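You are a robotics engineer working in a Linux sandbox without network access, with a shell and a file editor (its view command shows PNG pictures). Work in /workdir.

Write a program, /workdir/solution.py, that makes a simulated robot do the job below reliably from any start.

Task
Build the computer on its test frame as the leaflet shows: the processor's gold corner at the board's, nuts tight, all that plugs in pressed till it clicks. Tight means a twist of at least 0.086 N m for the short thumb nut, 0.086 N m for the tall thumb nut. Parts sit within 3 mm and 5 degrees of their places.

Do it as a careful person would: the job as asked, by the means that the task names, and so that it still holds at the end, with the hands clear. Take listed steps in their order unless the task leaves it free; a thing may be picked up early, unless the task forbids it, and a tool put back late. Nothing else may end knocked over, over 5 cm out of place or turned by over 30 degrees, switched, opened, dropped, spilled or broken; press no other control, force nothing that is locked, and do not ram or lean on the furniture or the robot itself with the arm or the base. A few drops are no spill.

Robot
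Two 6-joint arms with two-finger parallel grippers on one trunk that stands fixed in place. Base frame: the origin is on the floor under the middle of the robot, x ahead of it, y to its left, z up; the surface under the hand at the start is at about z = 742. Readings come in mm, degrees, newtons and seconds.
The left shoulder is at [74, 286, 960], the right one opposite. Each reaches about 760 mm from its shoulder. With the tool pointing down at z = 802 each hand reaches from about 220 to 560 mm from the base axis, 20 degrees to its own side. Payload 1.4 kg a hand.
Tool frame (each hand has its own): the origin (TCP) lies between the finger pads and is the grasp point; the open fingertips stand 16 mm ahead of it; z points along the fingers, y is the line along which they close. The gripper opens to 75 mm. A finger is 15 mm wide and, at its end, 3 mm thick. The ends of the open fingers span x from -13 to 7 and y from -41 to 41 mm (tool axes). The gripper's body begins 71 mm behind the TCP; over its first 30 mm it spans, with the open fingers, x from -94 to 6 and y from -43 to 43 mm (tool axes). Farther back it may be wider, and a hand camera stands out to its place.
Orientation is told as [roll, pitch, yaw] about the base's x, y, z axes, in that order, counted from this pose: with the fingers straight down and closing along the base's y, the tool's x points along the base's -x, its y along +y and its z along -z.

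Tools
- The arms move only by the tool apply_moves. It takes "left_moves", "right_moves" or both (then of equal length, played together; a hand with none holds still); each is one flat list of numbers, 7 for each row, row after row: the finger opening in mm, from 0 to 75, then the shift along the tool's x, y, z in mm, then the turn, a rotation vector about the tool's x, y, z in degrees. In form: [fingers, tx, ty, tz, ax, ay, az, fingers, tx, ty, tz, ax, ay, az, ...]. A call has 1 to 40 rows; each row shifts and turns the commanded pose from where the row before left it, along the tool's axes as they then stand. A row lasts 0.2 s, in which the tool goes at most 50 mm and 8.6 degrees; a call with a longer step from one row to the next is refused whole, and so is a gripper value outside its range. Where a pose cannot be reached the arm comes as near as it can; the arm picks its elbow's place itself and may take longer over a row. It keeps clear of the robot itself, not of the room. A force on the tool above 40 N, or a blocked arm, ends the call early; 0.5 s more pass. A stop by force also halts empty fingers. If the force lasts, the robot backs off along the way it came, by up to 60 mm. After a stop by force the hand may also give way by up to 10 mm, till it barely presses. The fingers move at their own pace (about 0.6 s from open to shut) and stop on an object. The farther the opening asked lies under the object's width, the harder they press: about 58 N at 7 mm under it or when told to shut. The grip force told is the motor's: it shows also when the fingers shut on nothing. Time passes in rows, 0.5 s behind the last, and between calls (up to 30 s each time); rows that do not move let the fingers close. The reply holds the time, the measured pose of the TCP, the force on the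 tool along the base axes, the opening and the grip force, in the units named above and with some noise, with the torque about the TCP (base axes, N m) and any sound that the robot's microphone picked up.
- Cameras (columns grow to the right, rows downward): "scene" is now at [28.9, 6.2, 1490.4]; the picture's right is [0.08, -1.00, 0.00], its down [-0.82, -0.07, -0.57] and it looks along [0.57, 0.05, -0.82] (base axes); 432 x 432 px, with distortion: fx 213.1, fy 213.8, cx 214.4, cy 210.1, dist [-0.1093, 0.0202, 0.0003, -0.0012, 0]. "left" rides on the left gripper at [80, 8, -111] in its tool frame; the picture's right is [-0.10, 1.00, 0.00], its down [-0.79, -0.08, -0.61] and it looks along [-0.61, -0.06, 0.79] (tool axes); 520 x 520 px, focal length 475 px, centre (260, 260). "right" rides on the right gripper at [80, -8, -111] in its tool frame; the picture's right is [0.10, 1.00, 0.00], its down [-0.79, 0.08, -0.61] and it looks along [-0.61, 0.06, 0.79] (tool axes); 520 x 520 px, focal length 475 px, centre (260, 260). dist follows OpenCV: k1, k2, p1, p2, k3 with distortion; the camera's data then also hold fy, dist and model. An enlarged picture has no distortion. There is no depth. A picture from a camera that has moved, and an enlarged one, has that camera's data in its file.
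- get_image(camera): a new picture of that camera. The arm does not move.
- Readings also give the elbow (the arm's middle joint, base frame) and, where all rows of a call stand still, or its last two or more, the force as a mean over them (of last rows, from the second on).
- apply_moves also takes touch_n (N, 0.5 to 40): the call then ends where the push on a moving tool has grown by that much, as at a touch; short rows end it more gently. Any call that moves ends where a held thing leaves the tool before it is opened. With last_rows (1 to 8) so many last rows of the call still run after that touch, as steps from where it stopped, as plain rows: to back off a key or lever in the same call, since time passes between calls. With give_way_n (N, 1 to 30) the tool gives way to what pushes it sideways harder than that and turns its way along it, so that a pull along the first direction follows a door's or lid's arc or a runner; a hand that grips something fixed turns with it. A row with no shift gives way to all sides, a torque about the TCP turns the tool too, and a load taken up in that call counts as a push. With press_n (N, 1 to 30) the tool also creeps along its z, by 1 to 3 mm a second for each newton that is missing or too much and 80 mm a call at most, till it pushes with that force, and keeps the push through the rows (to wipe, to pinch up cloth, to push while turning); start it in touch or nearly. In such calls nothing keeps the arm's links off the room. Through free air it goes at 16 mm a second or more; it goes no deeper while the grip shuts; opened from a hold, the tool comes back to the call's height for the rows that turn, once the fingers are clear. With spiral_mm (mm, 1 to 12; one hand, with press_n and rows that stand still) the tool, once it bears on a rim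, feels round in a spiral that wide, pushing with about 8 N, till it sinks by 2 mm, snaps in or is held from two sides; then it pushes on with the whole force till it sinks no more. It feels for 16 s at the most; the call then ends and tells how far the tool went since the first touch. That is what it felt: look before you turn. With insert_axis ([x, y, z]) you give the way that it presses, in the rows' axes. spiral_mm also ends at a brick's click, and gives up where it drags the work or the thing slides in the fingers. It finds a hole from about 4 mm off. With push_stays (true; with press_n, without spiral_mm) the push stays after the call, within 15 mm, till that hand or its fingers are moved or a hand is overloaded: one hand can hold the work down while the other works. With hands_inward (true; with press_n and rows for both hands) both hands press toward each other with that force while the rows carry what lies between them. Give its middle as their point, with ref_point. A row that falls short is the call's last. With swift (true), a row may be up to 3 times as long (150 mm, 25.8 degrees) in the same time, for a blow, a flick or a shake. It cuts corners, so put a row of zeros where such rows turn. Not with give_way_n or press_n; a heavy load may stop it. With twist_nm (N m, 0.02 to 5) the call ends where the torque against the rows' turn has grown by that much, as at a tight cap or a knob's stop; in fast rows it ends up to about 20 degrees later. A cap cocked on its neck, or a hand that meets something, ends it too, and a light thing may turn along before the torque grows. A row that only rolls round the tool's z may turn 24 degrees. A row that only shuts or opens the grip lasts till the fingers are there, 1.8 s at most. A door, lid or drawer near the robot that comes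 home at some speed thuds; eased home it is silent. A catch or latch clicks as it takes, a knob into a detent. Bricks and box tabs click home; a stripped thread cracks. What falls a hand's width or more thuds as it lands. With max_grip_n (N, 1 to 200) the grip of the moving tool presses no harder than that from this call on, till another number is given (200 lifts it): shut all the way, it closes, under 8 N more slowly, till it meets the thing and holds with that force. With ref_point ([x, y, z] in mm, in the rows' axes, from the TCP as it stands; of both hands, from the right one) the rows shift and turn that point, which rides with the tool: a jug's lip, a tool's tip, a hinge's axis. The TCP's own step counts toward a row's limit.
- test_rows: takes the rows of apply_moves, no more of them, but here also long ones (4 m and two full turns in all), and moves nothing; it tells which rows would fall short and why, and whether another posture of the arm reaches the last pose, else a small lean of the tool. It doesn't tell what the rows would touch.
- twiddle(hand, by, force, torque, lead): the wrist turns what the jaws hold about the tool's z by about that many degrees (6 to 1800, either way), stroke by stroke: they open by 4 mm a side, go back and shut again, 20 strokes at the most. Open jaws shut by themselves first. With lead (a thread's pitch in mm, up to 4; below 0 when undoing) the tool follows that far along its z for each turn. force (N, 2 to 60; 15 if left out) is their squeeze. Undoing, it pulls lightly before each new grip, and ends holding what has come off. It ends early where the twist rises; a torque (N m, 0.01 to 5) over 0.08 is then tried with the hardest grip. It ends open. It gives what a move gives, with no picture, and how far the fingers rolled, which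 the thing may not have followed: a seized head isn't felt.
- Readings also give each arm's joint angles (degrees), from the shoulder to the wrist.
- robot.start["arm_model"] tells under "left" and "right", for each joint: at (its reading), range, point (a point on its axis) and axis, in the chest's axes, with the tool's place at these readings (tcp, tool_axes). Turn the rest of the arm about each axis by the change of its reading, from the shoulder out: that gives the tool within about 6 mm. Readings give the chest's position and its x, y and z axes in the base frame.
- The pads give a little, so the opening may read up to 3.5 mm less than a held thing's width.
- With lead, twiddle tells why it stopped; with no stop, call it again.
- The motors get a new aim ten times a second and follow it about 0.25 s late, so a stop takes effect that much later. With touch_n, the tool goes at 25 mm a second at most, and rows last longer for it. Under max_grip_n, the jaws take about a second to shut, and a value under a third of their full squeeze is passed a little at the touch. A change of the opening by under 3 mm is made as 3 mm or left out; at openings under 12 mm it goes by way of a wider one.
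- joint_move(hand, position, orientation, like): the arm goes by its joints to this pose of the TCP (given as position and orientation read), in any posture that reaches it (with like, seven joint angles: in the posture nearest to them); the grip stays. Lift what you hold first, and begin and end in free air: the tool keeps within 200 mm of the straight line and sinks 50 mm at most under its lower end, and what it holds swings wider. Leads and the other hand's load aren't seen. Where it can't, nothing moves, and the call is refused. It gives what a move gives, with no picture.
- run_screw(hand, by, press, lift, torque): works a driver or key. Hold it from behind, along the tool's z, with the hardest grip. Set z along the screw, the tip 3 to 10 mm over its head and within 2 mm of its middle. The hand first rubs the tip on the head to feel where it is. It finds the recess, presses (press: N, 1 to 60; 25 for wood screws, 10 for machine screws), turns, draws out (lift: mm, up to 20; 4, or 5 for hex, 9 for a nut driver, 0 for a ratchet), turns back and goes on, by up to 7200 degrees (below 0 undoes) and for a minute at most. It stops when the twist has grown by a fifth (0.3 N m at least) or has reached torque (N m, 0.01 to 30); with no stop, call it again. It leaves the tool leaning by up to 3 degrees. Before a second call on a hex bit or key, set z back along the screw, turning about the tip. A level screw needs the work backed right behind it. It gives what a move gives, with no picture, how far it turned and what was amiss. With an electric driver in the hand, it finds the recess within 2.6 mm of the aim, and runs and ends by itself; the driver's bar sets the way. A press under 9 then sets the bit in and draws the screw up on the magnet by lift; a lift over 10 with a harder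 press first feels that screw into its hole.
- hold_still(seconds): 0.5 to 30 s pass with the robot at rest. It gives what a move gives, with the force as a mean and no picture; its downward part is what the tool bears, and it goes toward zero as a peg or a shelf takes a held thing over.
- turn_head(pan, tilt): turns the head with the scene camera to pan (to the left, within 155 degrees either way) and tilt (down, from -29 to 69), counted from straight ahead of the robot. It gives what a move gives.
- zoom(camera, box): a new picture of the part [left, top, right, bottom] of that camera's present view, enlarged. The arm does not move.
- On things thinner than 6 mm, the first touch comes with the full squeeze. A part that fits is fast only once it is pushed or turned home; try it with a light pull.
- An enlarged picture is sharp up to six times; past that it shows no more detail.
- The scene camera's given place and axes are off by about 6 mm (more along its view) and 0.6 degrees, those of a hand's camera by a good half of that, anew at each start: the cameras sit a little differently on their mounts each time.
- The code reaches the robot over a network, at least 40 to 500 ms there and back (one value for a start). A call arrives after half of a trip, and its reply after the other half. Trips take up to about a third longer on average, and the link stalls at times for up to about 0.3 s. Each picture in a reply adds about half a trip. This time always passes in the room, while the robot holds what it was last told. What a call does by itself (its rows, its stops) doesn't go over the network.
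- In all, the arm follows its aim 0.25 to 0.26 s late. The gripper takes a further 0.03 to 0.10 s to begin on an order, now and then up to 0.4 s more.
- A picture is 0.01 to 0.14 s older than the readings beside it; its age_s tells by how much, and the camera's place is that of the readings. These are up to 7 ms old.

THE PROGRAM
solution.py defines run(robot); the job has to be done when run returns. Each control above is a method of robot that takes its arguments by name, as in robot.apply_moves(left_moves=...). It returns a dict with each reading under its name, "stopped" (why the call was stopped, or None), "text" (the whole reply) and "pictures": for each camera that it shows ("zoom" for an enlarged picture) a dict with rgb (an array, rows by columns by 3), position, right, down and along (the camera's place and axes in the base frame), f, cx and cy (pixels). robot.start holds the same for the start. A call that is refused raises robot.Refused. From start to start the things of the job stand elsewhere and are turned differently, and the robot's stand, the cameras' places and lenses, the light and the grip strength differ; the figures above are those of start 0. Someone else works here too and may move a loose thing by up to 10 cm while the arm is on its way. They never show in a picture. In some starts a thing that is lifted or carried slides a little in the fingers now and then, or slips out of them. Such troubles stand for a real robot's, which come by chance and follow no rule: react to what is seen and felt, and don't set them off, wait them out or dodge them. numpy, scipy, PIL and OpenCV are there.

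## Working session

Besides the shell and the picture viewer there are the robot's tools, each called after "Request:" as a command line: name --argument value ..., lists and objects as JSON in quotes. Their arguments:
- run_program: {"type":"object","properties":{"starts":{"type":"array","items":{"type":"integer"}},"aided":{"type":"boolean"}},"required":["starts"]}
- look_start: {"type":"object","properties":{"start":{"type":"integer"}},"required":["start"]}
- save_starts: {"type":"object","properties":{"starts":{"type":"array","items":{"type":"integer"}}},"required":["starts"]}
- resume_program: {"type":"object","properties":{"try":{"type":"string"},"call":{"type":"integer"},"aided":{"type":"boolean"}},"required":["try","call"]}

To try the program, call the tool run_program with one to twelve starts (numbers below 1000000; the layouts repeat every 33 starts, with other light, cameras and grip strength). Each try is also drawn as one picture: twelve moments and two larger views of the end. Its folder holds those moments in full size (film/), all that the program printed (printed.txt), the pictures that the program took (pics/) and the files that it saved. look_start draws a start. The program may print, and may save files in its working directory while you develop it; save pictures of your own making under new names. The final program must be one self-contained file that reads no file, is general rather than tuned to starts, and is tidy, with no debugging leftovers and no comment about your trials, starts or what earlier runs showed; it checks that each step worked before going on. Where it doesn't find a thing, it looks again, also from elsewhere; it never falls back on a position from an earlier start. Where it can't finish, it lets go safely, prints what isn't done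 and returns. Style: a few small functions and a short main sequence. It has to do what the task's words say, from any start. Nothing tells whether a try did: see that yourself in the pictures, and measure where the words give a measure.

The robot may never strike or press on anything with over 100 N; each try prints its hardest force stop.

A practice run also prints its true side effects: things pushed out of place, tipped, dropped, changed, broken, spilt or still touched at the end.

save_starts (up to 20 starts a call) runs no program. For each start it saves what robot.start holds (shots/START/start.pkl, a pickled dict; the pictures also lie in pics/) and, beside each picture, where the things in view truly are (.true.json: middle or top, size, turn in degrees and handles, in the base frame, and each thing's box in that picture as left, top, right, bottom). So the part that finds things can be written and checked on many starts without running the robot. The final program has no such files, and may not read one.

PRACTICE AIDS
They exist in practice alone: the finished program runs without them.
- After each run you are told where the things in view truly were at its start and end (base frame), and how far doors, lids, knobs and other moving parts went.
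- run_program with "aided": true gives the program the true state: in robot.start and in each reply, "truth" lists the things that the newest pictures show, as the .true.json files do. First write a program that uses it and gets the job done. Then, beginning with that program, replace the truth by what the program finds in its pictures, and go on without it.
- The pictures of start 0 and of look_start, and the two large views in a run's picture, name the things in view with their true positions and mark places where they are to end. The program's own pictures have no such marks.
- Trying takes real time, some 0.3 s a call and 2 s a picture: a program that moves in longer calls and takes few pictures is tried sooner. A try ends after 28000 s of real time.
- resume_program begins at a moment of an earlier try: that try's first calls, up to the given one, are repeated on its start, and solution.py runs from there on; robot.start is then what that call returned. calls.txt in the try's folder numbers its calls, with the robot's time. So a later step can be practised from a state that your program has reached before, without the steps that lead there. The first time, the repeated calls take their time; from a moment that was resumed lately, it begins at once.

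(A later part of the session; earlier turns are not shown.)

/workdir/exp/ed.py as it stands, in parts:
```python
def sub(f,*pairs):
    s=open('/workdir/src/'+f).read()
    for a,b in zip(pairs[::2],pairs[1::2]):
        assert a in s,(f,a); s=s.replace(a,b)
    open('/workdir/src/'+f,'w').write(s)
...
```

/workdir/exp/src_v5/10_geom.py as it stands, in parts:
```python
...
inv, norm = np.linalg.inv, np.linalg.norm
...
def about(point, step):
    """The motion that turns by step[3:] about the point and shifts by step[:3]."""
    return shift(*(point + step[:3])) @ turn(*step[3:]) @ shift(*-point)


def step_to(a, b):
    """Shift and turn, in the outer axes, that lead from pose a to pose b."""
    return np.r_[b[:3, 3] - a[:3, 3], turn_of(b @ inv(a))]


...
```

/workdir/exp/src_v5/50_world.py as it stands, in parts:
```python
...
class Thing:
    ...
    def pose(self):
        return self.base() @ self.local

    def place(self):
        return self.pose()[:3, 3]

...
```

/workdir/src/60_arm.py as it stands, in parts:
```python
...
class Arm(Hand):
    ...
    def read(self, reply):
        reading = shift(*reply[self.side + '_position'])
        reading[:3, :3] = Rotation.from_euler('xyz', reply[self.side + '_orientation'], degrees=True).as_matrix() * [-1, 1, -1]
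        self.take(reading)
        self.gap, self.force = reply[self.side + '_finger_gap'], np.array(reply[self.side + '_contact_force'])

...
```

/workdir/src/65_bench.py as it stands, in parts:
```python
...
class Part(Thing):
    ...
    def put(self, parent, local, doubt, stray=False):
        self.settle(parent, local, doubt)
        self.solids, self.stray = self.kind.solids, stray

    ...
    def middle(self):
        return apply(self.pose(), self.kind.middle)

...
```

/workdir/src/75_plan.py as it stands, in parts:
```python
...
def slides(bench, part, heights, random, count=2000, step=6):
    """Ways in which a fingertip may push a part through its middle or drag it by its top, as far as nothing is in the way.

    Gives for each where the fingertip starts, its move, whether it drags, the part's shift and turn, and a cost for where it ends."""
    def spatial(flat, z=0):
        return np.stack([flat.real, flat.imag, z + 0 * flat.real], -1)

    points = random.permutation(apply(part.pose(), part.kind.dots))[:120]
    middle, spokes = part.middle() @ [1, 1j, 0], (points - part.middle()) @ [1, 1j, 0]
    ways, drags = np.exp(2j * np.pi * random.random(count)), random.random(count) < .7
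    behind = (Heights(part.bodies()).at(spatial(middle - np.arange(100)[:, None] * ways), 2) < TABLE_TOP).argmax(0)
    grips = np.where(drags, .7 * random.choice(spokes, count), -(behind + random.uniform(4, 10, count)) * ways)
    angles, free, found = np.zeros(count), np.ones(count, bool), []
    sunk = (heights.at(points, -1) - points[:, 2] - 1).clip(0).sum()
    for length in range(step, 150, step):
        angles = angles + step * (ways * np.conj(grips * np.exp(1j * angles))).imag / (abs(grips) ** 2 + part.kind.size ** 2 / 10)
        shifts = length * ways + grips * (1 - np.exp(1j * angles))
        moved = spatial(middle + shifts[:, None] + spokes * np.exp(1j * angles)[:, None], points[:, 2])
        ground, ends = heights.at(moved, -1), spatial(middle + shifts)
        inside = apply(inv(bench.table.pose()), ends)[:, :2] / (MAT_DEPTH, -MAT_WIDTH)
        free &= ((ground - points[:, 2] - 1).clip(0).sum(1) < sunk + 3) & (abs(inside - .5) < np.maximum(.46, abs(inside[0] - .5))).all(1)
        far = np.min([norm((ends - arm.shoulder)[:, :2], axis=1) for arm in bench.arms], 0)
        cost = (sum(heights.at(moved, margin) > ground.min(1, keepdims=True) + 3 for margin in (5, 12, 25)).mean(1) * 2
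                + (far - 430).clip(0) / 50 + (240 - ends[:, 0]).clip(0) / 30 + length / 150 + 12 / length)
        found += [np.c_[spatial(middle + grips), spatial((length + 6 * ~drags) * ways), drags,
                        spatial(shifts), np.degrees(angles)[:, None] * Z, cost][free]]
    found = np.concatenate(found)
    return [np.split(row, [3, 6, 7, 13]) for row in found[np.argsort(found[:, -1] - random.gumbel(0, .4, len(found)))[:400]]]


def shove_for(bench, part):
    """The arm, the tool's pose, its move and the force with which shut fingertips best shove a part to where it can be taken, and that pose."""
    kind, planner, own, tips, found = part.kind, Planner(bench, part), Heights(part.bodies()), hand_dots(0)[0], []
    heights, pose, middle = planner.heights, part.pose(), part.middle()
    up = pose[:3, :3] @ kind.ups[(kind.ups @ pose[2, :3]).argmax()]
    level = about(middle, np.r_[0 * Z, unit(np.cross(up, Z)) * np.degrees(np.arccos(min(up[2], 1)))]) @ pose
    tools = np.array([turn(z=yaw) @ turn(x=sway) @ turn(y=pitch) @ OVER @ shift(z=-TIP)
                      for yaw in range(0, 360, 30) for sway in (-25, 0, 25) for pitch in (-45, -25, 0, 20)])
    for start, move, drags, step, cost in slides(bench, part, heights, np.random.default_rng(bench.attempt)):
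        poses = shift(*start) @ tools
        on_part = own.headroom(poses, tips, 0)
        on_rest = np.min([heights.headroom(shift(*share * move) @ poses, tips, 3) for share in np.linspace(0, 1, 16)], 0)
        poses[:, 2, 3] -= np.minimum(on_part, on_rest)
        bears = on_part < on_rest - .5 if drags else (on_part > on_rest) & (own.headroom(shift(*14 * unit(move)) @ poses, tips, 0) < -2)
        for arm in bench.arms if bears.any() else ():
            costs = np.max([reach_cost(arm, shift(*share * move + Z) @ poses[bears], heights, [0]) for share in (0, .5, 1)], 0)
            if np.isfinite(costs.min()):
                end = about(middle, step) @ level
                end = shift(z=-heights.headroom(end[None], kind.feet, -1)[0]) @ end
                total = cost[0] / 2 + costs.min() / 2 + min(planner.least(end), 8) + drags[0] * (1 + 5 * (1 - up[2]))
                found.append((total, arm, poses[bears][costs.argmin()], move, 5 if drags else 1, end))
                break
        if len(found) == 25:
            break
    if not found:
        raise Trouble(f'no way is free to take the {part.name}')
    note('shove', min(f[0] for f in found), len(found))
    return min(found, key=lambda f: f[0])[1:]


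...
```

```bash
cd /workdir && cat src/80_skills.py
```

```text
# ---------------------------------------------------------------- looking closely

def outlooks(arm, points, heights, distances, pitches):
    """Tool poses in which the arm's camera faces some points: the poses, their costs, the camera's offsets and the lines of sight."""
    targets = [shift(*-apply(shift(80, 0, -111) @ turn(y=-27), distance * Z)) for distance in distances]
    poses = np.array([shift(*points.mean(0)) @ turn(z=yaw) @ turn(x=sway) @ turn(y=pitch) @ OVER @ target
                      for yaw in range(0, 360, 15) for sway in (-30, 0, 30) for pitch in pitches for target in targets])
    cost = reach_cost(arm, shift(z=-20) @ poses, heights, [75])
    cost += np.random.default_rng(arm.bench.attempt).random(len(cost)) * min(arm.bench.attempt, 3)
    poses, cost = poses[np.isfinite(cost)], cost[np.isfinite(cost)]
    eyes = (poses @ arm.camera.local)[:, :3, 3]
    lines, blocked = heights.sight(points, eyes)
    return poses, cost + 4 * blocked, eyes - points.mean(0), lines


def viewpoints(bench, arms, point, count, distance):
    """One of the arms and tool poses from which its camera sees a point, from well different sides."""
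    heights, found = bench.heights(*bench.arms), []
    for arm in arms:
        poses, cost, eyes, _ = outlooks(arm, (point + 4 * Z)[None], heights, (distance, distance + 65), (-40, -20, 0, 20))
        if len(poses):
            cost, total, chosen = cost + norm(eyes, axis=1) / 60 + 3 * (.7 - unit(eyes)[:, 2]).clip(0), 0, []
            for _ in range(count):
                total, chosen = total + cost.min(), chosen + [poses[cost.argmin()]]
                cost = cost + 12 * (unit(eyes) @ unit(eyes[cost.argmin()]) - .4).clip(0)
            found.append((total, arm, chosen))
    return min(found, key=lambda f: f[0], default=(0, None, []))[1:]


def look_from(arm, pose):
    arm.opening = 75
    arm.travel(pose)
    return arm.bench.look(arm)


def calibrate(bench, arms):
    """Has each of these hands look at the frame and at its tray, to learn anew where it truly is."""
    for arm in arms:
        arm.other().park()
        arm.forget()
        arm.misses, tray = 0, bench.trays[bench.arms.index(arm)]
        for thing, count in ((bench.frame, 2), (tray, 1)):
            for pose in viewpoints(bench, [arm], apply(thing.pose(), thing.solids[0].points.mean(0)), count, 380)[1]:
                look_from(arm, pose)


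def post_watcher(bench, part, pose):
    """Sends the free hand to where it sees a held part at this pose from the side. Gives the arms that can then see it."""
    arm, other, tool, points = part.holder(), part.holder().other(), pose @ inv(part.local), apply(pose, part.kind.dots)
    points = points[np.argsort(points[:, 2])[np.linspace(0, len(points) // 2, 10).astype(int)]]
    poses, cost, eyes, lines = outlooks(other, points, bench.heights(part, *bench.arms), (300, 380, 465), (-45, -30, -15, 0))
    hidden = np.any([distance_to(solids, apply(inv(at), lines)) < 2 for solids, at in gripper(tool, arm.gap)], (0, 3))
    cost += (4 * hidden.mean(1) + norm(eyes, axis=1) / 200 - 1.5 * (unit(eyes) @ tool[:3, 1]) ** 2
             + 3 * (unit(eyes) @ unit((tool @ arm.camera.local)[:3, 3] - points.mean(0))) ** 2)
    order = np.argsort(cost)
    for k in order[apart((arm.shoulder, tool), (other.shoulder, poses[order])) > 200][:40]:
        way = np.array([other.pose_at(joints) for joints in other.route(poses[k])[::-3]])
        if apart((arm.shoulder, tool), (other.shoulder, way)).min() > 200 and clearance(tool[None], 75, way, 75, 7).min() > 45:
            note('  watcher', cost[k], eyes[k])
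            look_from(other, poses[k])
            return other, arm
    return arm,


def inspect(bench, part):
    """Looks at a stray part from two sides and finds anew how it lies, there or nearby. Tells whether it is found."""
    for _ in range(3):
        middle, size, wide, close = part.middle(), part.kind.size, [], []
        arm, poses = viewpoints(bench, bench.arms, middle, 2, max(190, 1.65 * size + 60))
        for pose in poses:
            arm.other().park()
            wide.append(look_from(arm, pose))
            close.append(bench.picture(arm, middle + (size / 2 + 18) * np.r_[np.eye(3), -np.eye(3)]))
        if close and spot(bench, part, close, middle, 18 + size / 6):
            part.turn_round(close, 0)
            if False not in bench.world.observe(part, close[-1]):
                part.stray = False
                return True
        if not (wide and spot(bench, part, wide, middle, 115)):
            break
    return False


def find(bench, part):
    """Makes sure where a stray part is: about where it was, else wherever the head or a hand sees it."""
    last, (x, y, z) = part.middle(), bench.table.place()
    if part.solids and bench.attempt % 3 < 2 and inspect(bench, part):
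        return
    part.solids = None
    survey(bench)
    if part.solids and inspect(bench, part):
        return
    for point in sorted(grid(x + 60, x + MAT_DEPTH, y - MAT_WIDTH + 70, y, 170, z), key=lambda point: norm(point - last)):
        arm, poses = viewpoints(bench, bench.arms, point, 1, 330)
        for pose in poses:
            arm.other().park()
            part.solids = None
            if spot(bench, part, [look_from(arm, pose)], point, 115) and inspect(bench, part):
                return
    part.solids = None
    raise Trouble(f'the {part.name} is not in sight')


# ---------------------------------------------------------------- taking parts, passing them on and setting them down

def close_on(bench, part, hold):
    """Shuts the fingers on a part, which from then on moves with the hand."""
    arm = hold.arm
    arm.grip(0)
    if not max(hold.width - 4.5, 1) < arm.gap < hold.width + 1.5:
        part.stray = not part.holder()
        raise Trouble(f'the fingers missed the {part.name}')
    part.hand_to(arm)
    part.loosen((.3, 2, .3, 3, 1, 3), arm.pose(), arm.place())
    bench.world.impose(part, arm, arm.pose() @ inv(hold.tool), (50, .15, 50, .4, 50, .4), arm.pose() @ shift(z=8))
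    arm.load = part


def take(bench, part, hold):
    """Picks a part up."""
    arm = hold.arm

    def grasp(height):
        tool = part.pose() @ hold.tool
        return shift(*height * (Z - tool[2, 1] * tool[:3, 1])) @ tool

    arm.other().park()
    arm.opening = opening_for(hold.width)
    tips = np.concatenate(hand_dots(arm.opening)[:2])
    out = way_out(apply(grasp(0), tips))
    above = 3 - bench.heights(bench.chest, *bench.arms).headroom(np.array([grasp(0), out @ grasp(0)]), tips, 6).min().clip(max=0)
    arm.travel(out @ grasp(above + 25))
    bench.look(arm)
    views = bench.examine([arm], part)
    if not views or part.turn_round(views, .3):
        part.stray = True
        raise Trouble(f'the {part.name} is not as it was')
    arm.glide(out @ grasp(above))
    bench.examine([arm], part)
    arm.reach(out @ grasp(above), 2.5)
    arm.glide(grasp(above), grasp(-.7))
    bench.examine([arm], part)
    arm.reach(grasp(-.7), 1.5, 1)
    if step_to(grasp(0), arm.pose())[2] > 3:
        part.stray = True
        raise Trouble(f'the fingers do not get down beside the {part.name}')
    arm.reach(grasp(-.7), 1.5, 2)
    if bench.heights(part, bench.chest, *bench.arms).headroom(grasp(0)[None], tips, 0)[0] < 2:
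        arm.land([arm.pose()], 1.5, arm.tip())
    note('  grasp off', step_to(grasp(0), arm.pose()))
    close_on(bench, part, hold)
    arm.lift(45)


def pass_on(bench, part, hold, meeting):
    """Passes a part from the hand that holds it to the other."""
    giver, taker = part.holder(), hold.arm
    taker.park()
    giver.travel(meeting @ inv(part.local))
    bench.examine([giver], part)
    taker.opening = opening_for(hold.width)
    taker.travel(part.pose() @ hold.tool @ shift(z=-100))
    try:
        for back in (45, 22, 0):
            taker.glide(part.pose() @ hold.tool @ shift(z=-back))
            if not bench.examine([taker, giver], part) and back == 45:
                part.stray = True
                raise Trouble(f'the {part.name} is not seen in the hand')
        taker.reach(part.pose() @ hold.tool, 1.5)
        note('  pass off', step_to(part.pose() @ hold.tool, taker.pose()))
        close_on(bench, part, hold)
    finally:
        free = giver if taker.load else taker
        free.release()
        free.glide(free.pose() @ shift(z=-100))
        free.park()


def fetch(bench, part, way):
    if not part.holder():
        take(bench, part, way.holds[0])
    if way.meeting is not None:
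        pass_on(bench, part, way.holds[1], way.meeting)


def let_go(bench, part, parent):
    """Opens the hand without a push on the part, which stays on the parent, and draws the hand up."""
    arm = part.holder()
    part.hand_to(parent)
    part.loosen((.7, .7, .7, 1.5, 1.5, 1.5))
    arm.load = None
    arm.push(arm.pose(), -Z, part.place())
    arm.release()
    arm.lift(50)


def set_down(bench, part, pose):
    arm = part.holder()
    arm.other().park()
    arm.travel(shift(z=25) @ pose @ inv(part.local))
    bench.look(arm)
    bench.examine([arm], part)
    arm.glide(shift(z=6) @ pose @ inv(part.local))
    arm.land([shift(z=-1) @ pose @ inv(part.local)], 2, part.middle())
    part.stray = True
    let_go(bench, part, None)


def put_aside(bench, part, kept_free=()):
    """Takes a part to a free place, not under any of these poses of the frame."""
    if part.stray:
        find(bench, part)
    part.level()
    way = Planner(bench, part).to_rest(kept_free)
    fetch(bench, part, way)
    set_down(bench, part, way.goal)


def shove(bench, part):
    """Pushes or drags a part with shut fingertips to a freer place."""
    arm, pose, move, force, end = shove_for(bench, part)
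    tool, arm.opening = inv(part.pose()) @ pose, 40
    arm.other().park()
    arm.travel(shift(z=45) @ pose)
    bench.look(arm)
    bench.examine([arm], part)
    arm.grip(0)
    start, part.stray = part.pose() @ tool, True
    arm.reach(shift(z=part.middle()[2] - apply(start, TIP * Z)[2] + 20) @ start, 2)
    arm.land([start], force, arm.tip())
    for share in np.linspace(0, 1, int(norm(move) / 15) + 2)[1:]:
        goal = shift(*share * move) @ start
        if not arm.push(goal, (1 + force / 2) * unit(move) - force * Z, arm.tip()) or norm(step_to(arm.pose(), goal)[:2]) > 25:
            break
    part.local = about(part.middle(), share * step_to(part.pose(), end)) @ part.pose() if part.parent is None else part.local
    arm.push(arm.pose(), 0 * Z, arm.tip())
    arm.lift(45)
    arm.release()


def make_room(bench, part):
    """Takes away the loose neighbour that most keeps the hands from a part or, if that does not help, shoves the part."""
    def cost(other):
        planner = Planner(bench, part, without=other)
        return planner.least(planner.start)

    if part.holder():
        return put_aside(bench, part)
    near = [other for other in bench.parts if other.solids and not other.fitted and 0 < norm(other.middle() - part.middle()) < 250]
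    other = min(near, key=lambda other: cost(other) + other.kind.weight / 4, default=None)
    if cost(other) < cost(None) - .3 and bench.attempt % 3 < 2:
        return put_aside(bench, other, [shift(*part.place())])
    shove(bench, part)


def bring(bench, part, parent, seat):
    """Gets a part into a hand that can take it to its seat. Gives the seat, turned as suits that hand."""
    for fair in (10, 15, 25, 50):
        if part.stray:
            find(bench, part)
        part.level()
        goal = parent.pose() @ seat
        way = Planner(bench, part, goal).to_seat(fair)
        if not np.isfinite(way.cost):
            make_room(bench, part)
            continue
        note('way', [(h.arm.side, h.width, h.tool[:3, 3], round(180 - tilt_of(part.pose() @ h.tool))) for h in way.holds], way.cost, way.goal[:3, 3])
        fetch(bench, part, way)
        if norm(way.goal[:3, 3] - goal[:3, 3]) < 1:
            return seat @ inv(goal) @ way.goal
        set_down(bench, part, way.goal)
    raise Trouble(f'the {part.name} does not come to hand')


# ---------------------------------------------------------------- drawing the frame within reach

def draw_frame(bench, move):
    """Draws the frame over the mat with both hands, pulling the harder the more it lags."""
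    frame, pair = bench.frame, handles(bench, move)
    note('handles', move, [(h.width, h.tool[:3, 3], round(180 - tilt_of(h.tool))) for h in pair])
    bench.arms[1].park()
    for arm, tool, width in pair:
        arm.opening = opening_for(width + 2)
        for go, height in ((arm.travel, 45), (arm.glide, 20)):
            go(shift(z=height) @ frame.pose() @ tool)
            bench.look(arm)
        arm.reach(frame.pose() @ tool, 2)
    for arm in bench.arms:
        arm.grip(0)
    if not all(width - 4.5 < arm.gap < width + 2 for arm, _, width in pair):
        raise Trouble('the fingers missed the frame')
    starts, before, pulls = [arm.pose() for arm in bench.arms], np.array([arm.tip() for arm in bench.arms]), [6 * unit(move)] * 2
    for share in np.r_[np.linspace(0, 1, int(norm(move) / 20) + 2)[1:], 1, 1]:
        aims = [arm.joints_at(shift(*share * move) @ start) + arm.bias + lead(arm.side, arm.joints, pull, arm.tip())
                for arm, start, pull in zip(bench.arms, starts, pulls)]
        bench.play({arm: np.linspace(arm.aim, aim, 5)[1:] for arm, aim in zip(bench.arms, aims)})
        after = np.array([arm.tip() for arm in bench.arms])
        lags = (before + share * move - after) * [1, 1, 0]
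        pulls = (pulls + .05 * lags).clip(-13, 13)
        if share == 1 and norm(lags, axis=1).max() < 5:
            break
    note('  lag', *lags, *pulls)
    angle = np.degrees(np.arcsin(np.cross(unit(before[1] - before[0]), unit(after[1] - after[0]))[2]))
    frame.local = about(before.mean(0), np.r_[(after - before).mean(0)[:2], 0, 0, 0, angle]) @ frame.local
    frame.loosen((3, 3, .2, .05, .05, 1.5))
    for arm in bench.arms:
        arm.push(arm.pose(), 0 * Z, arm.tip())
        arm.release()
    for arm in bench.arms:
        arm.lift(60)
        bench.look(arm)


def bring_frame_near(bench):
    """Clears the frame's way and draws it nearer, as long as that helps."""
    for _ in range(3):
        move = best_move(bench)
        if not move.any() or bench.attempt > 3:
            return
        for part in bench.parts:
            if part.holder() or part.solids and not part.parent and swept(bench, part, move[None])[0]:
                put_aside(bench, part, [shift(*share * move) @ bench.frame.pose() for share in (.25, .5, .75, 1)])
        draw_frame(bench, move)
```

```bash
cd /workdir && cat src/85_fit.py src/90_main.py; cat exp/r3.py; cat exp/build.py; cat exp/fk.sh
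```

```text
# ---------------------------------------------------------------- fitting parts

def offset(part, parent, seat):
    """How far a part is beside its seat, and how far the points of its underside are above their places there."""
    pose = inv(parent.pose()) @ part.pose()
    return (pose - seat)[:2, 3], (apply(pose, part.kind.sole) - apply(seat, part.kind.sole))[:, 2]


def sits(part, parent, seat):
    """Whether a part that does not plug in has gone down over its posts or into its socket; a nut, as far as its thread."""
    beside, above = offset(part, parent, seat)
    if part.kind in NUTS:
        return norm(beside) < 2.5 and above.max() < part.kind.entry - max(.5, norm(beside) - .3)
    return norm(beside) < 2.5 and above.max() < min(part.kind.entry - 1, 3)


def press(bench, part, parent, seat):
    """Presses a held part down; one that plugs in, harder and harder until it clicks or goes astray."""
    arm, clicks, start = part.holder(), bench.clicks, part.place()
    goal = shift(z=-offset(part, parent, seat)[1].mean()) @ arm.pose()
    for force in range(6, 32, 5) if part.kind.clicks else [5]:
        able = arm.push(goal, -force * Z, start)
        note('  pressed', force, part.place() - start, arm.force)
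        if bench.clicks > clicks or not able or norm((part.place() - start)[:2]) > 3 + force / 10 + part.kind.entry / 5:
            break
    if part.kind.clicks and bench.clicks <= clicks:
        arm.push(arm.pose(), -Z, start)
        part.unsettle()


def insert(bench, part, parent, seat):
    """Dips a held part into its seat until it goes in, and presses it home. Gives the arms that watch."""
    arm, entry, clicks, aside, rim = part.holder(), part.kind.entry, bench.clicks, np.zeros(2), 0

    def tool(height):
        return parent.pose() @ shift(*aside, entry + height) @ seat @ inv(part.local)

    def watch():
        seen = bench.clicks > clicks or bench.examine(watchers, part, parent, seat)
        note('  off', step_to(seat, inv(parent.pose()) @ part.pose()))
        return seen

    def home():
        return bench.clicks > clicks if part.kind.clicks else sits(part, parent, seat)

    arm.other().park()
    arm.travel(tool(20))
    bench.look(arm)
    watchers = post_watcher(bench, part, tool(4) @ part.local)
    if not watch() and len(watchers) > 1:
        part.stray = True
        raise Trouble(f'the {part.name} is not seen in the hand')
    for attempt in range(9):
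        if attempt % 3 == 0:
            arm.glide(tool(5 + rim))
            watch()
            arm.reach(tool(3 + rim), 2.5)
        arm.land([tool(3 + rim)] * 2 + [tool(-1.5)], 3, part.place())
        note('  pecked', step_to(seat, inv(parent.pose()) @ part.pose()), aside)
        part.loosen((.2, .1, .3, .2, .7, .2), arm.pose(), arm.place())
        parent.loosen((.2, .2, 0, 0, 0, .05))
        watch()
        beside, above = offset(part, parent, seat)
        rim = np.clip(above.mean() - entry, 0, 6)
        if not home() and part.kind not in NUTS and norm(beside) < 3.5 and above.mean() < entry + (.7 + attempt if norm(beside) < 1.3 else -1.5):
            press(bench, part, parent, seat)
            watch()
        if home():
            return watchers
        aside = (aside - .45 * beside + apply(turn(z=137.5 * (attempt + 9 * bench.attempt)), (.3 + .1 * attempt) * X)[:2]).clip(-2.5, 2.5)
    raise Trouble(f'the {part.name} did not go into its seat')


def fit_part(bench, part, parent, seat):
    """Puts a part on its seat and makes sure that it is there."""
    if part.stray:
        find(bench, part)
    if part.kind.clicks or part.holder() or not sits(part, parent, seat):
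        seat = bring(bench, part, parent, seat)
        watchers = insert(bench, part, parent, seat)
        part.fitted, clicks = part.kind.clicks, bench.clicks
        let_go(bench, part, parent)
        if part.kind.clicks:
            part.fitted = bench.clicks >= clicks
        else:
            views = bench.examine(watchers, part, parent, seat)
            note('  seated', step_to(seat, part.local))
            part.fitted = bool(views) and sits(part, parent, seat) and not part.turn_round(views, .3)
        if not part.fitted:
            part.stray = True
            raise Trouble(f'the {part.name} does not sit')
    part.fitted = True


def strokes_for(bench, part, pose):
    """An arm, its opening and its tool's poses, against the nut's seat, through the best stroke that turns the nut clockwise."""
    heights, head, found = bench.heights(part, *bench.arms), shift(z=part.kind.points[:, 2].max() - 2.5), []
    for arm, pitch, opening in itertools.product(bench.arms, (-14, 0, -25), (30, 24)):
        tools = np.array([head @ turn(z=-a) @ turn(y=pitch) @ OVER @ shift(z=4 - TIP) for a in np.arange(0, 360, 7.2)])
        cost = reach_cost(arm, pose @ tools, heights, [opening]) + abs(pitch + 14) / 50 + (30 - opening) / 10
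        for count, first in itertools.product(range(7, 32, 2), range(len(tools))):
            chosen = (first + np.arange(count)) % len(tools)
            found.append((cost[chosen].max() + 60 / count, arm, opening, tools[chosen]))
    cost, *best = min(found, key=lambda f: f[0])
    note('  tighten', cost, best[0].side, best[1], len(best[2]), 180 - tilt_of(best[2][0]))
    if not np.isfinite(cost):
        raise Trouble(f'no hand can turn the {part.name}')
    return best


def stroke(part, arm, opening, poses, test):
    """Turns a nut through one stroke and goes back. With test, tells whether it resisted a twist above the one asked for."""
    def turn_through(way, **options):
        return arm.follow(arm.led(way) + lead(arm.side, way, -2 * Z, part.place()), **options)

    arm.reach(poses[0], 2)
    arm.grip(0, 45)
    if not 12 < arm.gap < 18:
        part.fitted, part.stray = False, True
        raise Trouble(f'the fingers missed the {part.name}')
    way = arm.joints_at(poses)
    resisted = test and bool(turn_through(way[1:4], expected='torque grew', twist_nm=.1)['stopped'])
    way = way[:9:2] if resisted else way[::2]
    turn_through(way[1 + test:], swift=True)
    note('  stroke', test, resisted, step_to(arm.pose_at(way[-1]), arm.pose()), arm.gap)
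    arm.opening = opening
    arm.move(way[::-1], [arm.aim], swift=True, max_grip_n=200)
    return resisted


def tighten(bench, part, parent, seat):
    """Turns a nut down on its post until it is so tight that the fingers slip on it and it twice resists the test."""
    arm, opening, tools = strokes_for(bench, part, parent.pose() @ seat)
    arm.other().park()
    arm.opening, resisted = opening, 0
    for go, height in ((arm.travel, 30), (arm.glide, 16)):
        go(shift(z=height) @ parent.pose() @ seat @ tools[0])
        bench.look(arm)
    for count, turned in enumerate(np.arange(0, 6000, 7.2 * (len(tools) - 1))):
        if count % 4 == 3:
            bench.look(arm)
        resisted = resisted + 1 if stroke(part, arm, opening, parent.pose() @ seat @ tools, bool(turned > 1700)) else 0
        if resisted == 2:
            return arm.lift(40)
    part.fitted, part.stray = False, True
    raise Trouble(f'the {part.name} does not get tight')


# ---------------------------------------------------------------- the job

TRIES = 8


def mount(bench, part, parent, seat):
    """One step of the leaflet."""
    if not part.fitted:
        fit_part(bench, part, parent, seat)
    part.settle(parent, seat, (.5, .5, .2, .05, .05, .25))
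    if part.kind in NUTS:
        tighten(bench, part, parent, seat)


def recover(bench):
    """After some trouble, gets both hands clear, with what they still hold, and looks over the table."""
    for arm in bench.arms:
        if not arm.load:
            arm.release()
    for arm in bench.arms:
        if arm.place()[2] < 900 or arm.adrift:
            arm.lift(40)
    if bench.attempt % 3 == 0 or not any(arm.load for arm in bench.arms):
        survey(bench)
    calibrate(bench, [arm for arm in bench.arms if not arm.load and (arm.misses or bench.attempt % 3 == 0)])
    for arm in bench.arms:
        if arm.load and arm.load.stray:
            arm.load.stray = False
            put_aside(bench, arm.load)


def persist(action, bench, *arguments):
    """Does something, and tries again after any trouble."""
    for bench.attempt in range(TRIES):
        try:
            if bench.attempt:
                recover(bench)
            return action(bench, *arguments)
        except Exception as trouble:
            note('TROUBLE', trouble if isinstance(trouble, Trouble) else traceback.format_exc()[-600:].replace('\n', ' '))
            if bench.attempt == TRIES - 1:
                raise


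def stand_down(bench):
    """Sets down what a hand still holds and takes both hands away."""
    for arm in bench.arms:
        if arm.load:
            put_aside(bench, arm.load)
    for arm in bench.arms:
        arm.park()


def run(robot):
    bench, steps = Bench(robot), list(STEPS)
    try:
        bench.face_table()
        persist(survey, bench)
        persist(calibrate, bench, bench.arms)
        persist(bring_frame_near, bench)
        while steps:
            kind, on_board, seat = steps[0]
            part = next(part for part in bench.parts if part.kind is kind and not part.fitted)
            persist(mount, bench, part, bench.board if on_board else bench.frame, seat)
            steps.pop(0)
    except Exception as trouble:
        print(f'Stopped: {trouble}. Not fitted:', ', '.join(kind.name for kind, _, _ in steps))
            recover(bench)
        persist(stand_down, bench)
TRIES=5
def run(robot):
    try:
        if STATE: bench=restore_state(robot,STATE); first=int(TAG)
        else:
            bench=Bench(robot); bench.face_table(); persist(survey,bench); save_state(bench,'s'); first=0; persist(calibrate,bench,bench.arms)
            persist(bring_frame_near,bench)
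        for i,(kind,on_board,seat) in list(enumerate(STEPS))[first:globals().get('LAST',99)]:
            note('STEP',i,kind.name); save_state(bench,str(i))
            part=next(p for p in bench.parts if p.kind is kind and not p.fitted)
            try: persist(mount,bench,part,bench.board if on_board else bench.frame,seat)
            except Exception as e:
                note('FAILED',i,e); print(i,str(e)[:70])
                if i==0: break
                with contextlib.suppress(Exception): recover(bench); stand_down(bench)
                for arm in bench.arms:
                    if arm.load: arm.load.put(None,arm.load.pose(),(1,)*6); arm.load.solids=None; arm.release()
                part.fitted=True
            finish()
        persist(stand_down,bench); note('STEP',20,'end')
    except Exception:
        print(traceback.format_exc()[-400:])
    finish()
# build.py script.py [run tag]  -> solution.py (dev build; with a saved state embedded for resume)
import sys,glob,base64,zlib,pickle
s=''.join(open(f).read() for f in sorted(glob.glob('/workdir/src/[0-9]*.py')))
if len(sys.argv)>1:
    s+=open('/workdir/exp/dev.py').read()+'\nSTATE=None\n'
    if len(sys.argv)>2:
        raw=open(f'/workdir/runs/{sys.argv[2]}/state_{sys.argv[3]}.pkl','rb').read(); print('resume at call',pickle.loads(raw)['calls'])
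        s+='STATE=pickle.loads(zlib.decompress(base64.b64decode(%r))); TAG=%r\n'%(base64.b64encode(zlib.compress(raw)).decode(),sys.argv[3])
    s+=open(sys.argv[1]).read()
compile(s,'solution.py','exec'); open('/workdir/solution.py','w').write(s)
# fk.sh starts... : dry runs on two cores
export OMP_NUM_THREADS=1 OPENBLAS_NUM_THREADS=1; cd /workdir
printf '%s\n' "$@" | xargs -P2 -I{} sh -c 'timeout 1500 python exp/t_fake.py {} > /tmp/fk{}.txt 2>&1'
for s in "$@"; do tail -n 4 /tmp/fk$s.txt | cut -c1-${W:-1100} | grep .; done
```

```bash
cd /workdir && cat exp/t_fake.py; cat exp/fake.py | head -120; cat exp/dev.py; cat exp/t_shove.py; cat exp/ed.py
```

```text
# vision-free dry run of the whole job on surveyed layouts
import traceback
exec(open('exp/v.py').read()); exec(open('src/90_main.py').read()); exec(open('exp/fake.py').read())
VERB=int(os.environ.get('V',0)); TRIES=3
def note(*a):
    if a[0]=='way': OUT.append(''.join('%s%d'%(h[0][0],h[3]) for h in a[1])+'=%.0f'%a[2])
    if a[0]=='  tighten': OUT.append('T%.0f'%a[1])
    if a[0]=='  watcher' and a[1]>5.5: OUT.append('w%.0f'%a[1])
    if a[0]=='handles': OUT.append('H%s'%a[1][:2])
    if a[0]=='TROUBLE': OUT.append('TROUBLE %s'%str(a[1])[-130:])
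    if VERB: print(*a)
class Sim:
    def __init__(s,b): s.b=b; s.pose={a.side:chain(a.side,a.joints)[0] for a in b.arms}; s.gap={a.side:75 for a in b.arms}; s.width={}; s.t=0; s.snap=False; s.turned=0
    def reply(s,text='',stopped=None):
        r=dict(text=text,stopped=stopped)
        for k,P in s.pose.items(): r.update({k+'_position':P[:3,3],k+'_orientation':Rotation.from_matrix(P[:3,:3]*[-1,1,-1]).as_euler('xyz',degrees=True),k+'_finger_gap':s.gap[k],k+'_contact_force':[0,0,0]})
        return r
    def apply_moves(s,**k):
        for a in s.b.arms:
            if a.side+'_moves' not in k: continue
            rows=np.reshape(k[a.side+'_moves'],(-1,7)); f=3 if k.get('swift') else 1; s.t+=len(rows)*.2+.8
            assert len(rows)<=40 and norm(rows[:,1:4],axis=1).max()<50*f and norm(rows[:,4:],axis=1).max()<8.6*f,rows
            if k.get('twist_nm') and s.turned>2200: return s.reply('stopped: the torque grew; the commanded pose is now the measured one','torque')
            for r in rows:
                P=s.pose[a.side]=s.pose[a.side]@shift(*r[1:4])@turn(*r[4:]); s.turned+=max(r[6],0)*(r[0]==0)
                d=distance_to(CHEST,apply(P,BODY_DOTS)).min()
                if d<2: OUT.append('CHEST%.0f'%d)
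                if 0<=s.gap[a.side]: 
                    near=apart((a.shoulder,P),(a.other().shoulder,s.pose[a.other().side]))
                    if near<135: OUT.append('ARMS%.0f'%near)
            s.gap[a.side]=rows[0,0] or s.width[a.side]
        t,s.snap='snap'*s.snap,False
        return s.reply(t)
_close,_stroke,_handles,_tighten=close_on,stroke,handles,tighten
def close_on(b,p,h): b.robot.width[h.arm.side]=h.width-1; _close(b,p,h)
def stroke(p,a,*r): a.bench.robot.width[a.side]=14; return _stroke(p,a,*r)
def tighten(b,*r): b.robot.turned=0; _tighten(b,*r)
def handles(b,m):
    pair=_handles(b,m); b.robot.width={h.arm.side:h.width for h in pair}; return pair
Arm.land=lambda s,poses,f,p: s.glide(*poses)
def push(s,pose,f,p): s.bench.robot.snap=bool(f[2]<-10); s.glide(pose); return True
Arm.push=push; Bench.look=lambda s,a:1; Bench.examine=lambda *a:1; Bench.picture=lambda *a:1; World.observe=lambda *a:1; Part.turn_round=lambda *a:False
World.impose=lambda *a:None; DRAG=DRAG*0
_draw=draw_frame
def draw_frame(b,m):
    global lead
    keep=lead; lead=lambda *a:0
    try: _draw(b,m)
    finally: lead=keep
def spot(b,p,*a,**k): return bool(p.solids)
def survey(b):
    for a in b.arms: a.park()
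for s in map(int,sys.argv[1:]):
    b=laid(s); b.robot=Sim(b); OUT=[]; t0=time.time()
    for p in b.parts:
        if not p.solids: p.put(None,shift(200,150,748)@p.kind.rests[1],(1,)*6,stray=True)
        elif p.stray:
            P=p.pose(); 
            if tilt_of(P)<25: P=shift(*P[:3,3])@turn(z=yaw_of(P))
            p.local=shift(z=-b.heights(p,b.chest,*b.arms).headroom(P[None],p.kind.feet,0)[0])@P
    persist(bring_frame_near,b)
    for i,(kind,on_board,seat) in enumerate(STEPS):
        part=next(p for p in b.parts if p.kind is kind and not p.fitted); OUT.append('|%d'%i); t=time.time(); parent=b.board if on_board else b.frame
        if os.environ.get('AT')==str(i): exec(open('/tmp/at.py').read()); sys.exit()
        if os.environ.get('AT'): part.fitted=True; part.put(parent,seat,(1,)*6); continue
        try: persist(mount,b,part,parent,seat)
        except Exception as e:
            part.fitted=True; part.settle(parent,seat,(1,)*6)
            for a in b.arms: a.release(); a.lift(40); a.park()
        if time.time()-t>15: OUT.append('(%.0fs)'%(time.time()-t))
    print(s,' '.join(k for k,_ in itertools.groupby(OUT)).replace(' |','|'),'sim %.0f cpu %.0f\n'%(b.robot.t,time.time()-t0),flush=True)
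def note(*a): pass
def truth(s):
    out={}
    for n in('scene','left','right'):
        for t in json.load(open(f'/workdir/shots/{s}/pics/000_{n}.true.json'))['things']:
            l=out.setdefault(t['name'],[])
            if not any(norm(np.array(t['centre'])-u['centre'])<3 for u in l): l.append(t)
    return out
def surveyed(s):
    R=pickle.load(open(f'/workdir/runs/006_start{s}/survey.pkl','rb')); pics=[r['pictures']['zoom'] for r in R[1:]]
    class Fake:
        start=globals()['start'](s); Refused=KeyError
        def turn_head(self,**k): return {}
        def get_image(self,camera): return R[0]
    b=Bench(Fake()); b.face_table()
    for a in b.arms:
        a.take(shift(150,520*SIDE[a.side],1000)@turn(z=40*SIDE[a.side])@OVER); a.aim=a.joints
    def ov(): b.view=mosaic(pics,b.head); return b.view
    b.overview=ov; survey(b); return b
def laid(s):
    L=pickle.load(open(f'/workdir/exp/lay{s}.pkl','rb'))
    class Fake: start=globals()['start'](s)
    b=Bench(Fake())
    for a in b.arms:
        a.take(shift(150,520*SIDE[a.side],1000)@turn(z=40*SIDE[a.side])@OVER); a.aim=a.joints
    for t,sol,P in zip((b.table,b.frame,*b.trays),(TABLE,FRAME,LEFT_TRAY,RIGHT_TRAY),(L['table'],L['frame'],*L['trays'])): t.solids=sol; t.local=P
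    for i,(p,P) in enumerate(zip(b.parts,L['parts'])):
        if i<12: p.solids=p.kind.solids
        elif P is not None: p.put(None,P,(1,)*6,stray=True)
    return b


# ================= development shim (not part of the final program)
import pickle, time, traceback, base64, zlib, io, sys
np.set_printoptions(precision=1, suppress=True, linewidth=250)
class DEV: calls=0; seen=[]; trace=open('trace.txt','w'); now=0; truth={}; bench=None
def note(*a):
    print('%d t%.0f'%(DEV.calls,DEV.now),*[round(x,2) if isinstance(x,float) else x for x in a],file=DEV.trace,flush=True)
_call=Bench.call
def _logged(self,name,**k):
    DEV.calls+=1; r=_call(self,name,**k); DEV.now=r.get('time_s',DEV.now)
    if 'left_position' in r:
        extra=[l for l in r['text'].split('\n') if l and not l.startswith(('time_s','left_','right_','chest','head'))]
        arms=[a for a in self.arms if a.side+'_moves' in k or k.get('hand')==a.side]
        note('   .',name[:5],*['%s n%d p%s F%s g%.1f d%s'%(a.side[0],len(k.get(a.side+'_moves',[]))//7,a.place(),a.force,a.gap,a.aim-a.joints) if 0 else '%s n%d p%s F%s g%.1f'%(a.side[0],len(k.get(a.side+'_moves',[]))//7,a.place(),a.force,a.gap) for a in arms],*extra)
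    for t in r.get('truth') or []: DEV.truth.setdefault(t['name'],[]).append((DEV.calls,t))
    return r
Bench.call=_logged
_picture=Bench.picture
def _pic(self,*a,**k):
    v=_picture(self,*a,**k); v.call=DEV.calls; return v
Bench.picture=_pic
_observe=World.observe
def _obs(self,thing,*views,**k):
    camera=views[0].camera; before=inv(camera.pose())@thing.pose(); t=time.time(); s=_observe(self,thing,*views,**k)
    note('   ~',getattr(views[0],'call',0),thing.name,*['-' if a is None else '%.2f%s'%(m,'' if a else '!') for a,m in zip(s,self.merits)],step_to(camera.pose()@before,thing.pose()),'%.1fs'%(time.time()-t))
    for v,a,m in zip(views,s,self.merits):
        DEV.seen.append(dict(call=getattr(v,'call',0),name=thing.name,support=a and m,camera=v.camera.pose(),poses=[(t.name,t.pose()) for t in self.things if t.solids],hands=[(t.pose(),t.gap) for t in self.things if isinstance(t,Hand)],pose=thing.pose()))
    return s
World.observe=_obs
def save_state(bench,tag):
    th=bench.world.things; ix={id(t):i for i,t in enumerate(th)}
    st=dict(calls=DEV.calls,doubt=bench.world.doubt,lenses={n:{k:v for k,v in l.items() if k!='rgb'} for n,l in bench.lenses.items()},
        things=[{k:(('T',ix[id(v)]) if isinstance(v,Thing) else v) for k,v in vars(t).items() if k not in('world','bench','kind','solids','states')}|{'has':bool(t.solids)} for t in th],
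        extra={k:v for k,v in vars(bench).items() if isinstance(v,(int,float,str,bool))})
    pickle.dump(st,open('state_%s.pkl'%tag,'wb')); note('STATE',tag)
def restore_state(robot,st):
    robot.start.setdefault('pictures',{}); bench=Bench(robot); th=bench.world.things; bench.lenses=st['lenses']; bench.world.doubt=st['doubt'].copy(); DEV.calls=st['calls']; vars(bench).update(st['extra'])
    shapes={'table':TABLE,'frame':FRAME,'left tray':LEFT_TRAY,'right tray':RIGHT_TRAY,'chest':CHEST}
    for t,d in zip(th,st['things']):
        for k,v in d.items():
            if k=='has': t.solids=(t.kind.solids if isinstance(t,Part) else shapes[t.name]) if v else None
            else: setattr(t,k,th[v[1]] if isinstance(v,tuple) and v[0]=='T' else v)
    return bench
def finish():
    pickle.dump(dict(seen=DEV.seen,truth=DEV.truth),open('seen.pkl','wb'))
__name__='y'
exec(open('/workdir/exp/t_dropview.py').read())
def model2(b,part,tool,mu):
    A=[];G=[];D=[];F=[]; near=part.middle()
    def mesh(p): A.append('<mesh name="m%d" vertex="%s"/>'%(len(A),' '.join('%.5f'%v for v in p.ravel()/1000))); return 'm%d'%(len(A)-1)
    for solids,pose in b.world.bodies([part,*b.arms]):
        for s in solids:
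            p=apply(pose,s.points)
            if np.ptp(s.points,axis=0).min()>.6 and (p.min(0)[:2]<near[:2]+260).all() and (p.max(0)[:2]>near[:2]-260).all(): G.append('<geom type="mesh" mesh="%s"/>'%mesh(p))
    for s in part.kind.solids:
        if np.ptp(s.points,axis=0).min()>.6: D.append('<geom type="mesh" mesh="%s" density="2000"/>'%mesh(s.points))
    for s in FINGER_BULK[:3]: F.append('<geom type="mesh" mesh="%s" mass=".1" friction="%f .002 .0003"/>'%(mesh(apply(tool,np.r_[s.points,s.points*[1,-1,1]])),mu))
    J=''.join('<joint type="slide" axis="%s" stiffness="200" damping="20"/>'%a for a in('1 0 0','0 1 0','0 0 1'))
    return mujoco.MjModel.from_xml_string('<mujoco><option timestep=".0005" integrator="implicitfast" cone="elliptic" impratio="5"/><default><geom condim="6" friction=".6 .0005 .0003" solref=".003 1"/></default><asset>%s</asset><worldbody>%s<body><freejoint/>%s</body><body gravcomp="1">%s%s</body></worldbody></mujoco>'%(''.join(A),''.join(G),''.join(D),J,''.join(F)))
def simulate(b,part,tool,move,force):
    m=model2(b,part,tool,1.); d=mujoco.MjData(m); P=part.pose(); d.qpos[:7]=np.r_[P[:3,3]/1000,quat(P)]; d.qpos[9]=.006
    def go(a,c,n):
        for k in np.linspace(0,1,n): m.qpos_spring[7:]=(a*(1-k)+c*k)/1000; mujoco.mj_step(m,d,40)
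    dn=-force*5*Z; fw=(force/2)*5*unit(move); go(6*Z,dn,25); go(dn,dn+fw+move,int(norm(move)*1.2)+10); e=d.qpos[7:]*1000; go(e,e+50*Z,50)
    R=shift(*d.qpos[:3]*1000); R[:3,:3]=Rotation.from_quat(d.qpos[[4,5,6,3]]).as_matrix(); return R
if len(sys.argv)>1 and sys.argv[1] in 'ab':
    ims=[]; good=tot=0
    for key,b,part,goal in failing(sys.argv[1]):
        if part.kind is SUPPLY or sys.argv[2:] and str(key[1]) not in sys.argv[2:]: continue
        log=[]; t=time.time(); mid=part.middle(); ok=False
        for b.attempt in range(5):
            P=Planner(b,part)
            if np.isfinite(P.least(P.start)): ok=True; break
            near=[o for o in b.parts if o.solids and not o.fitted and 0<norm(o.middle()-part.middle())<250]
            if b.attempt<2 and any(np.isfinite((Q:=Planner(b,part,without=o)).least(Q.start)) for o in near): log.append('room'); ok=True; break
            try: arm,tool,move,force,end=shove_for(b,part)
            except Trouble: log.append('none'); continue
            R=simulate(b,part,tool,move,force); got=apply(R,part.kind.middle)-part.middle()
            log.append('%s%.0f/%.0f'%('pd'[force>1],norm(move),norm(got[:2])))
            if R[2,3]<720: log.append('FELL'); break
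            part.put(None,R,(1,)*6); part.level()
        good+=ok; tot+=1; print(key,part.name,'OK' if ok else 'FAIL',*log,'%.0fs'%(time.time()-t),flush=True)
    print(good,'of',tot)
def sub(f,*pairs):
    s=open('/workdir/src/'+f).read()
    for a,b in zip(pairs[::2],pairs[1::2]):
        assert a in s,(f,a); s=s.replace(a,b)
    open('/workdir/src/'+f,'w').write(s)
def between(f,a,b,new):
    s=open('/workdir/src/'+f).read(); i=s.index(a); j=s.index(b,i+1) if b else len(s)
    open('/workdir/src/'+f,'w').write(s[:i]+new+s[j:])
```

```bash
cd /workdir && cp -r src exp/src_v6 && cat > /tmp/e.py <<'EOF'
exec(open('/workdir/exp/ed.py').read())
sub('80_skills.py',"    part.local = about(part.middle(), share * step_to(part.pose(), end)) @ part.pose() if part.parent is None else part.local\n",
"    part.put(None, about(part.place(), share * step_to(part.pose(), end)) @ part.pose(), (3,) * 6, stray=True)\n")
sub('75_plan.py',"+ (far - 430).clip(0) / 50 + (240 - ends[:, 0]).clip(0) / 30 + length / 150 + 12 / length)","+ (far - 430).clip(0) / 50 + (240 - ends[:, 0]).clip(0) / 30 + length / 200 + 25 / length)",
"random.random(count) < .7","random.random(count) < .6",
"drags[0] * (1 + 5 * (1 - up[2]))","drags[0] * (1 + 8 * norm(up[:2]))")
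EOF
python /tmp/e.py
sed -i 's/Bench.examine=lambda \*a:1;/Bench.examine=lambda *a:[1];/; s/World.observe=lambda \*a:1;/World.observe=lambda *a,**k:[1];/' exp/t_fake.py
(time W=900 bash exp/fk.sh 2 14) 2>&1 | tail -12
```

```text
2 H[-56.   0.]|0 l0=2|1 l1=12 l40r85=9 T3 (21s)|2 l55=5 T3|3 l20=10 l0=3 (17s)|4 r6l101=9|5 l0=1|6 l15=2|7 r0=1|8 r10=1|9 r5=3|10 l28=4 T2|11 l5=1 T3|12 r15=6 r0=1 (16s)|13 r0l90=13 r5l90=6 (20s)|14 r40=2|15 r15=1|16 r25=3|17 l0=12 TROUBLE the boot stick does not come to hand l0=12 TROUBLE the boot stick does not come to hand TROUBLE the boot stick is not in sight (36s)|18 r5=1|19 r25=2 sim 2082 cpu 171
14 H[-62.  90.] H[-2.  0.]|0 l15=5|1 l20r120=10 Tinf TROUBLE no hand can turn the short thumb nut Tinf TROUBLE no hand can turn the short thumb nut Tinf TROUBLE no hand can turn the short thumb nut|2 l17r128=10 T3|3 l10=3|4 r5l87=9|5 l25=2|6 l15=1|7 r45=6|8 r20=1|9 r25=2|10 l20=1 T5|11 l24r110=6 T3|12 r35=3|13 r15l90=23 r0l90=16 (29s)|14 r15=1|15 r40=2|16 r40=4|17 l5=2|18 r40=4|19 r40=3 sim 1641 cpu 135

real	2m51.995s
user	4m56.505s
sys	0m5.199s
```

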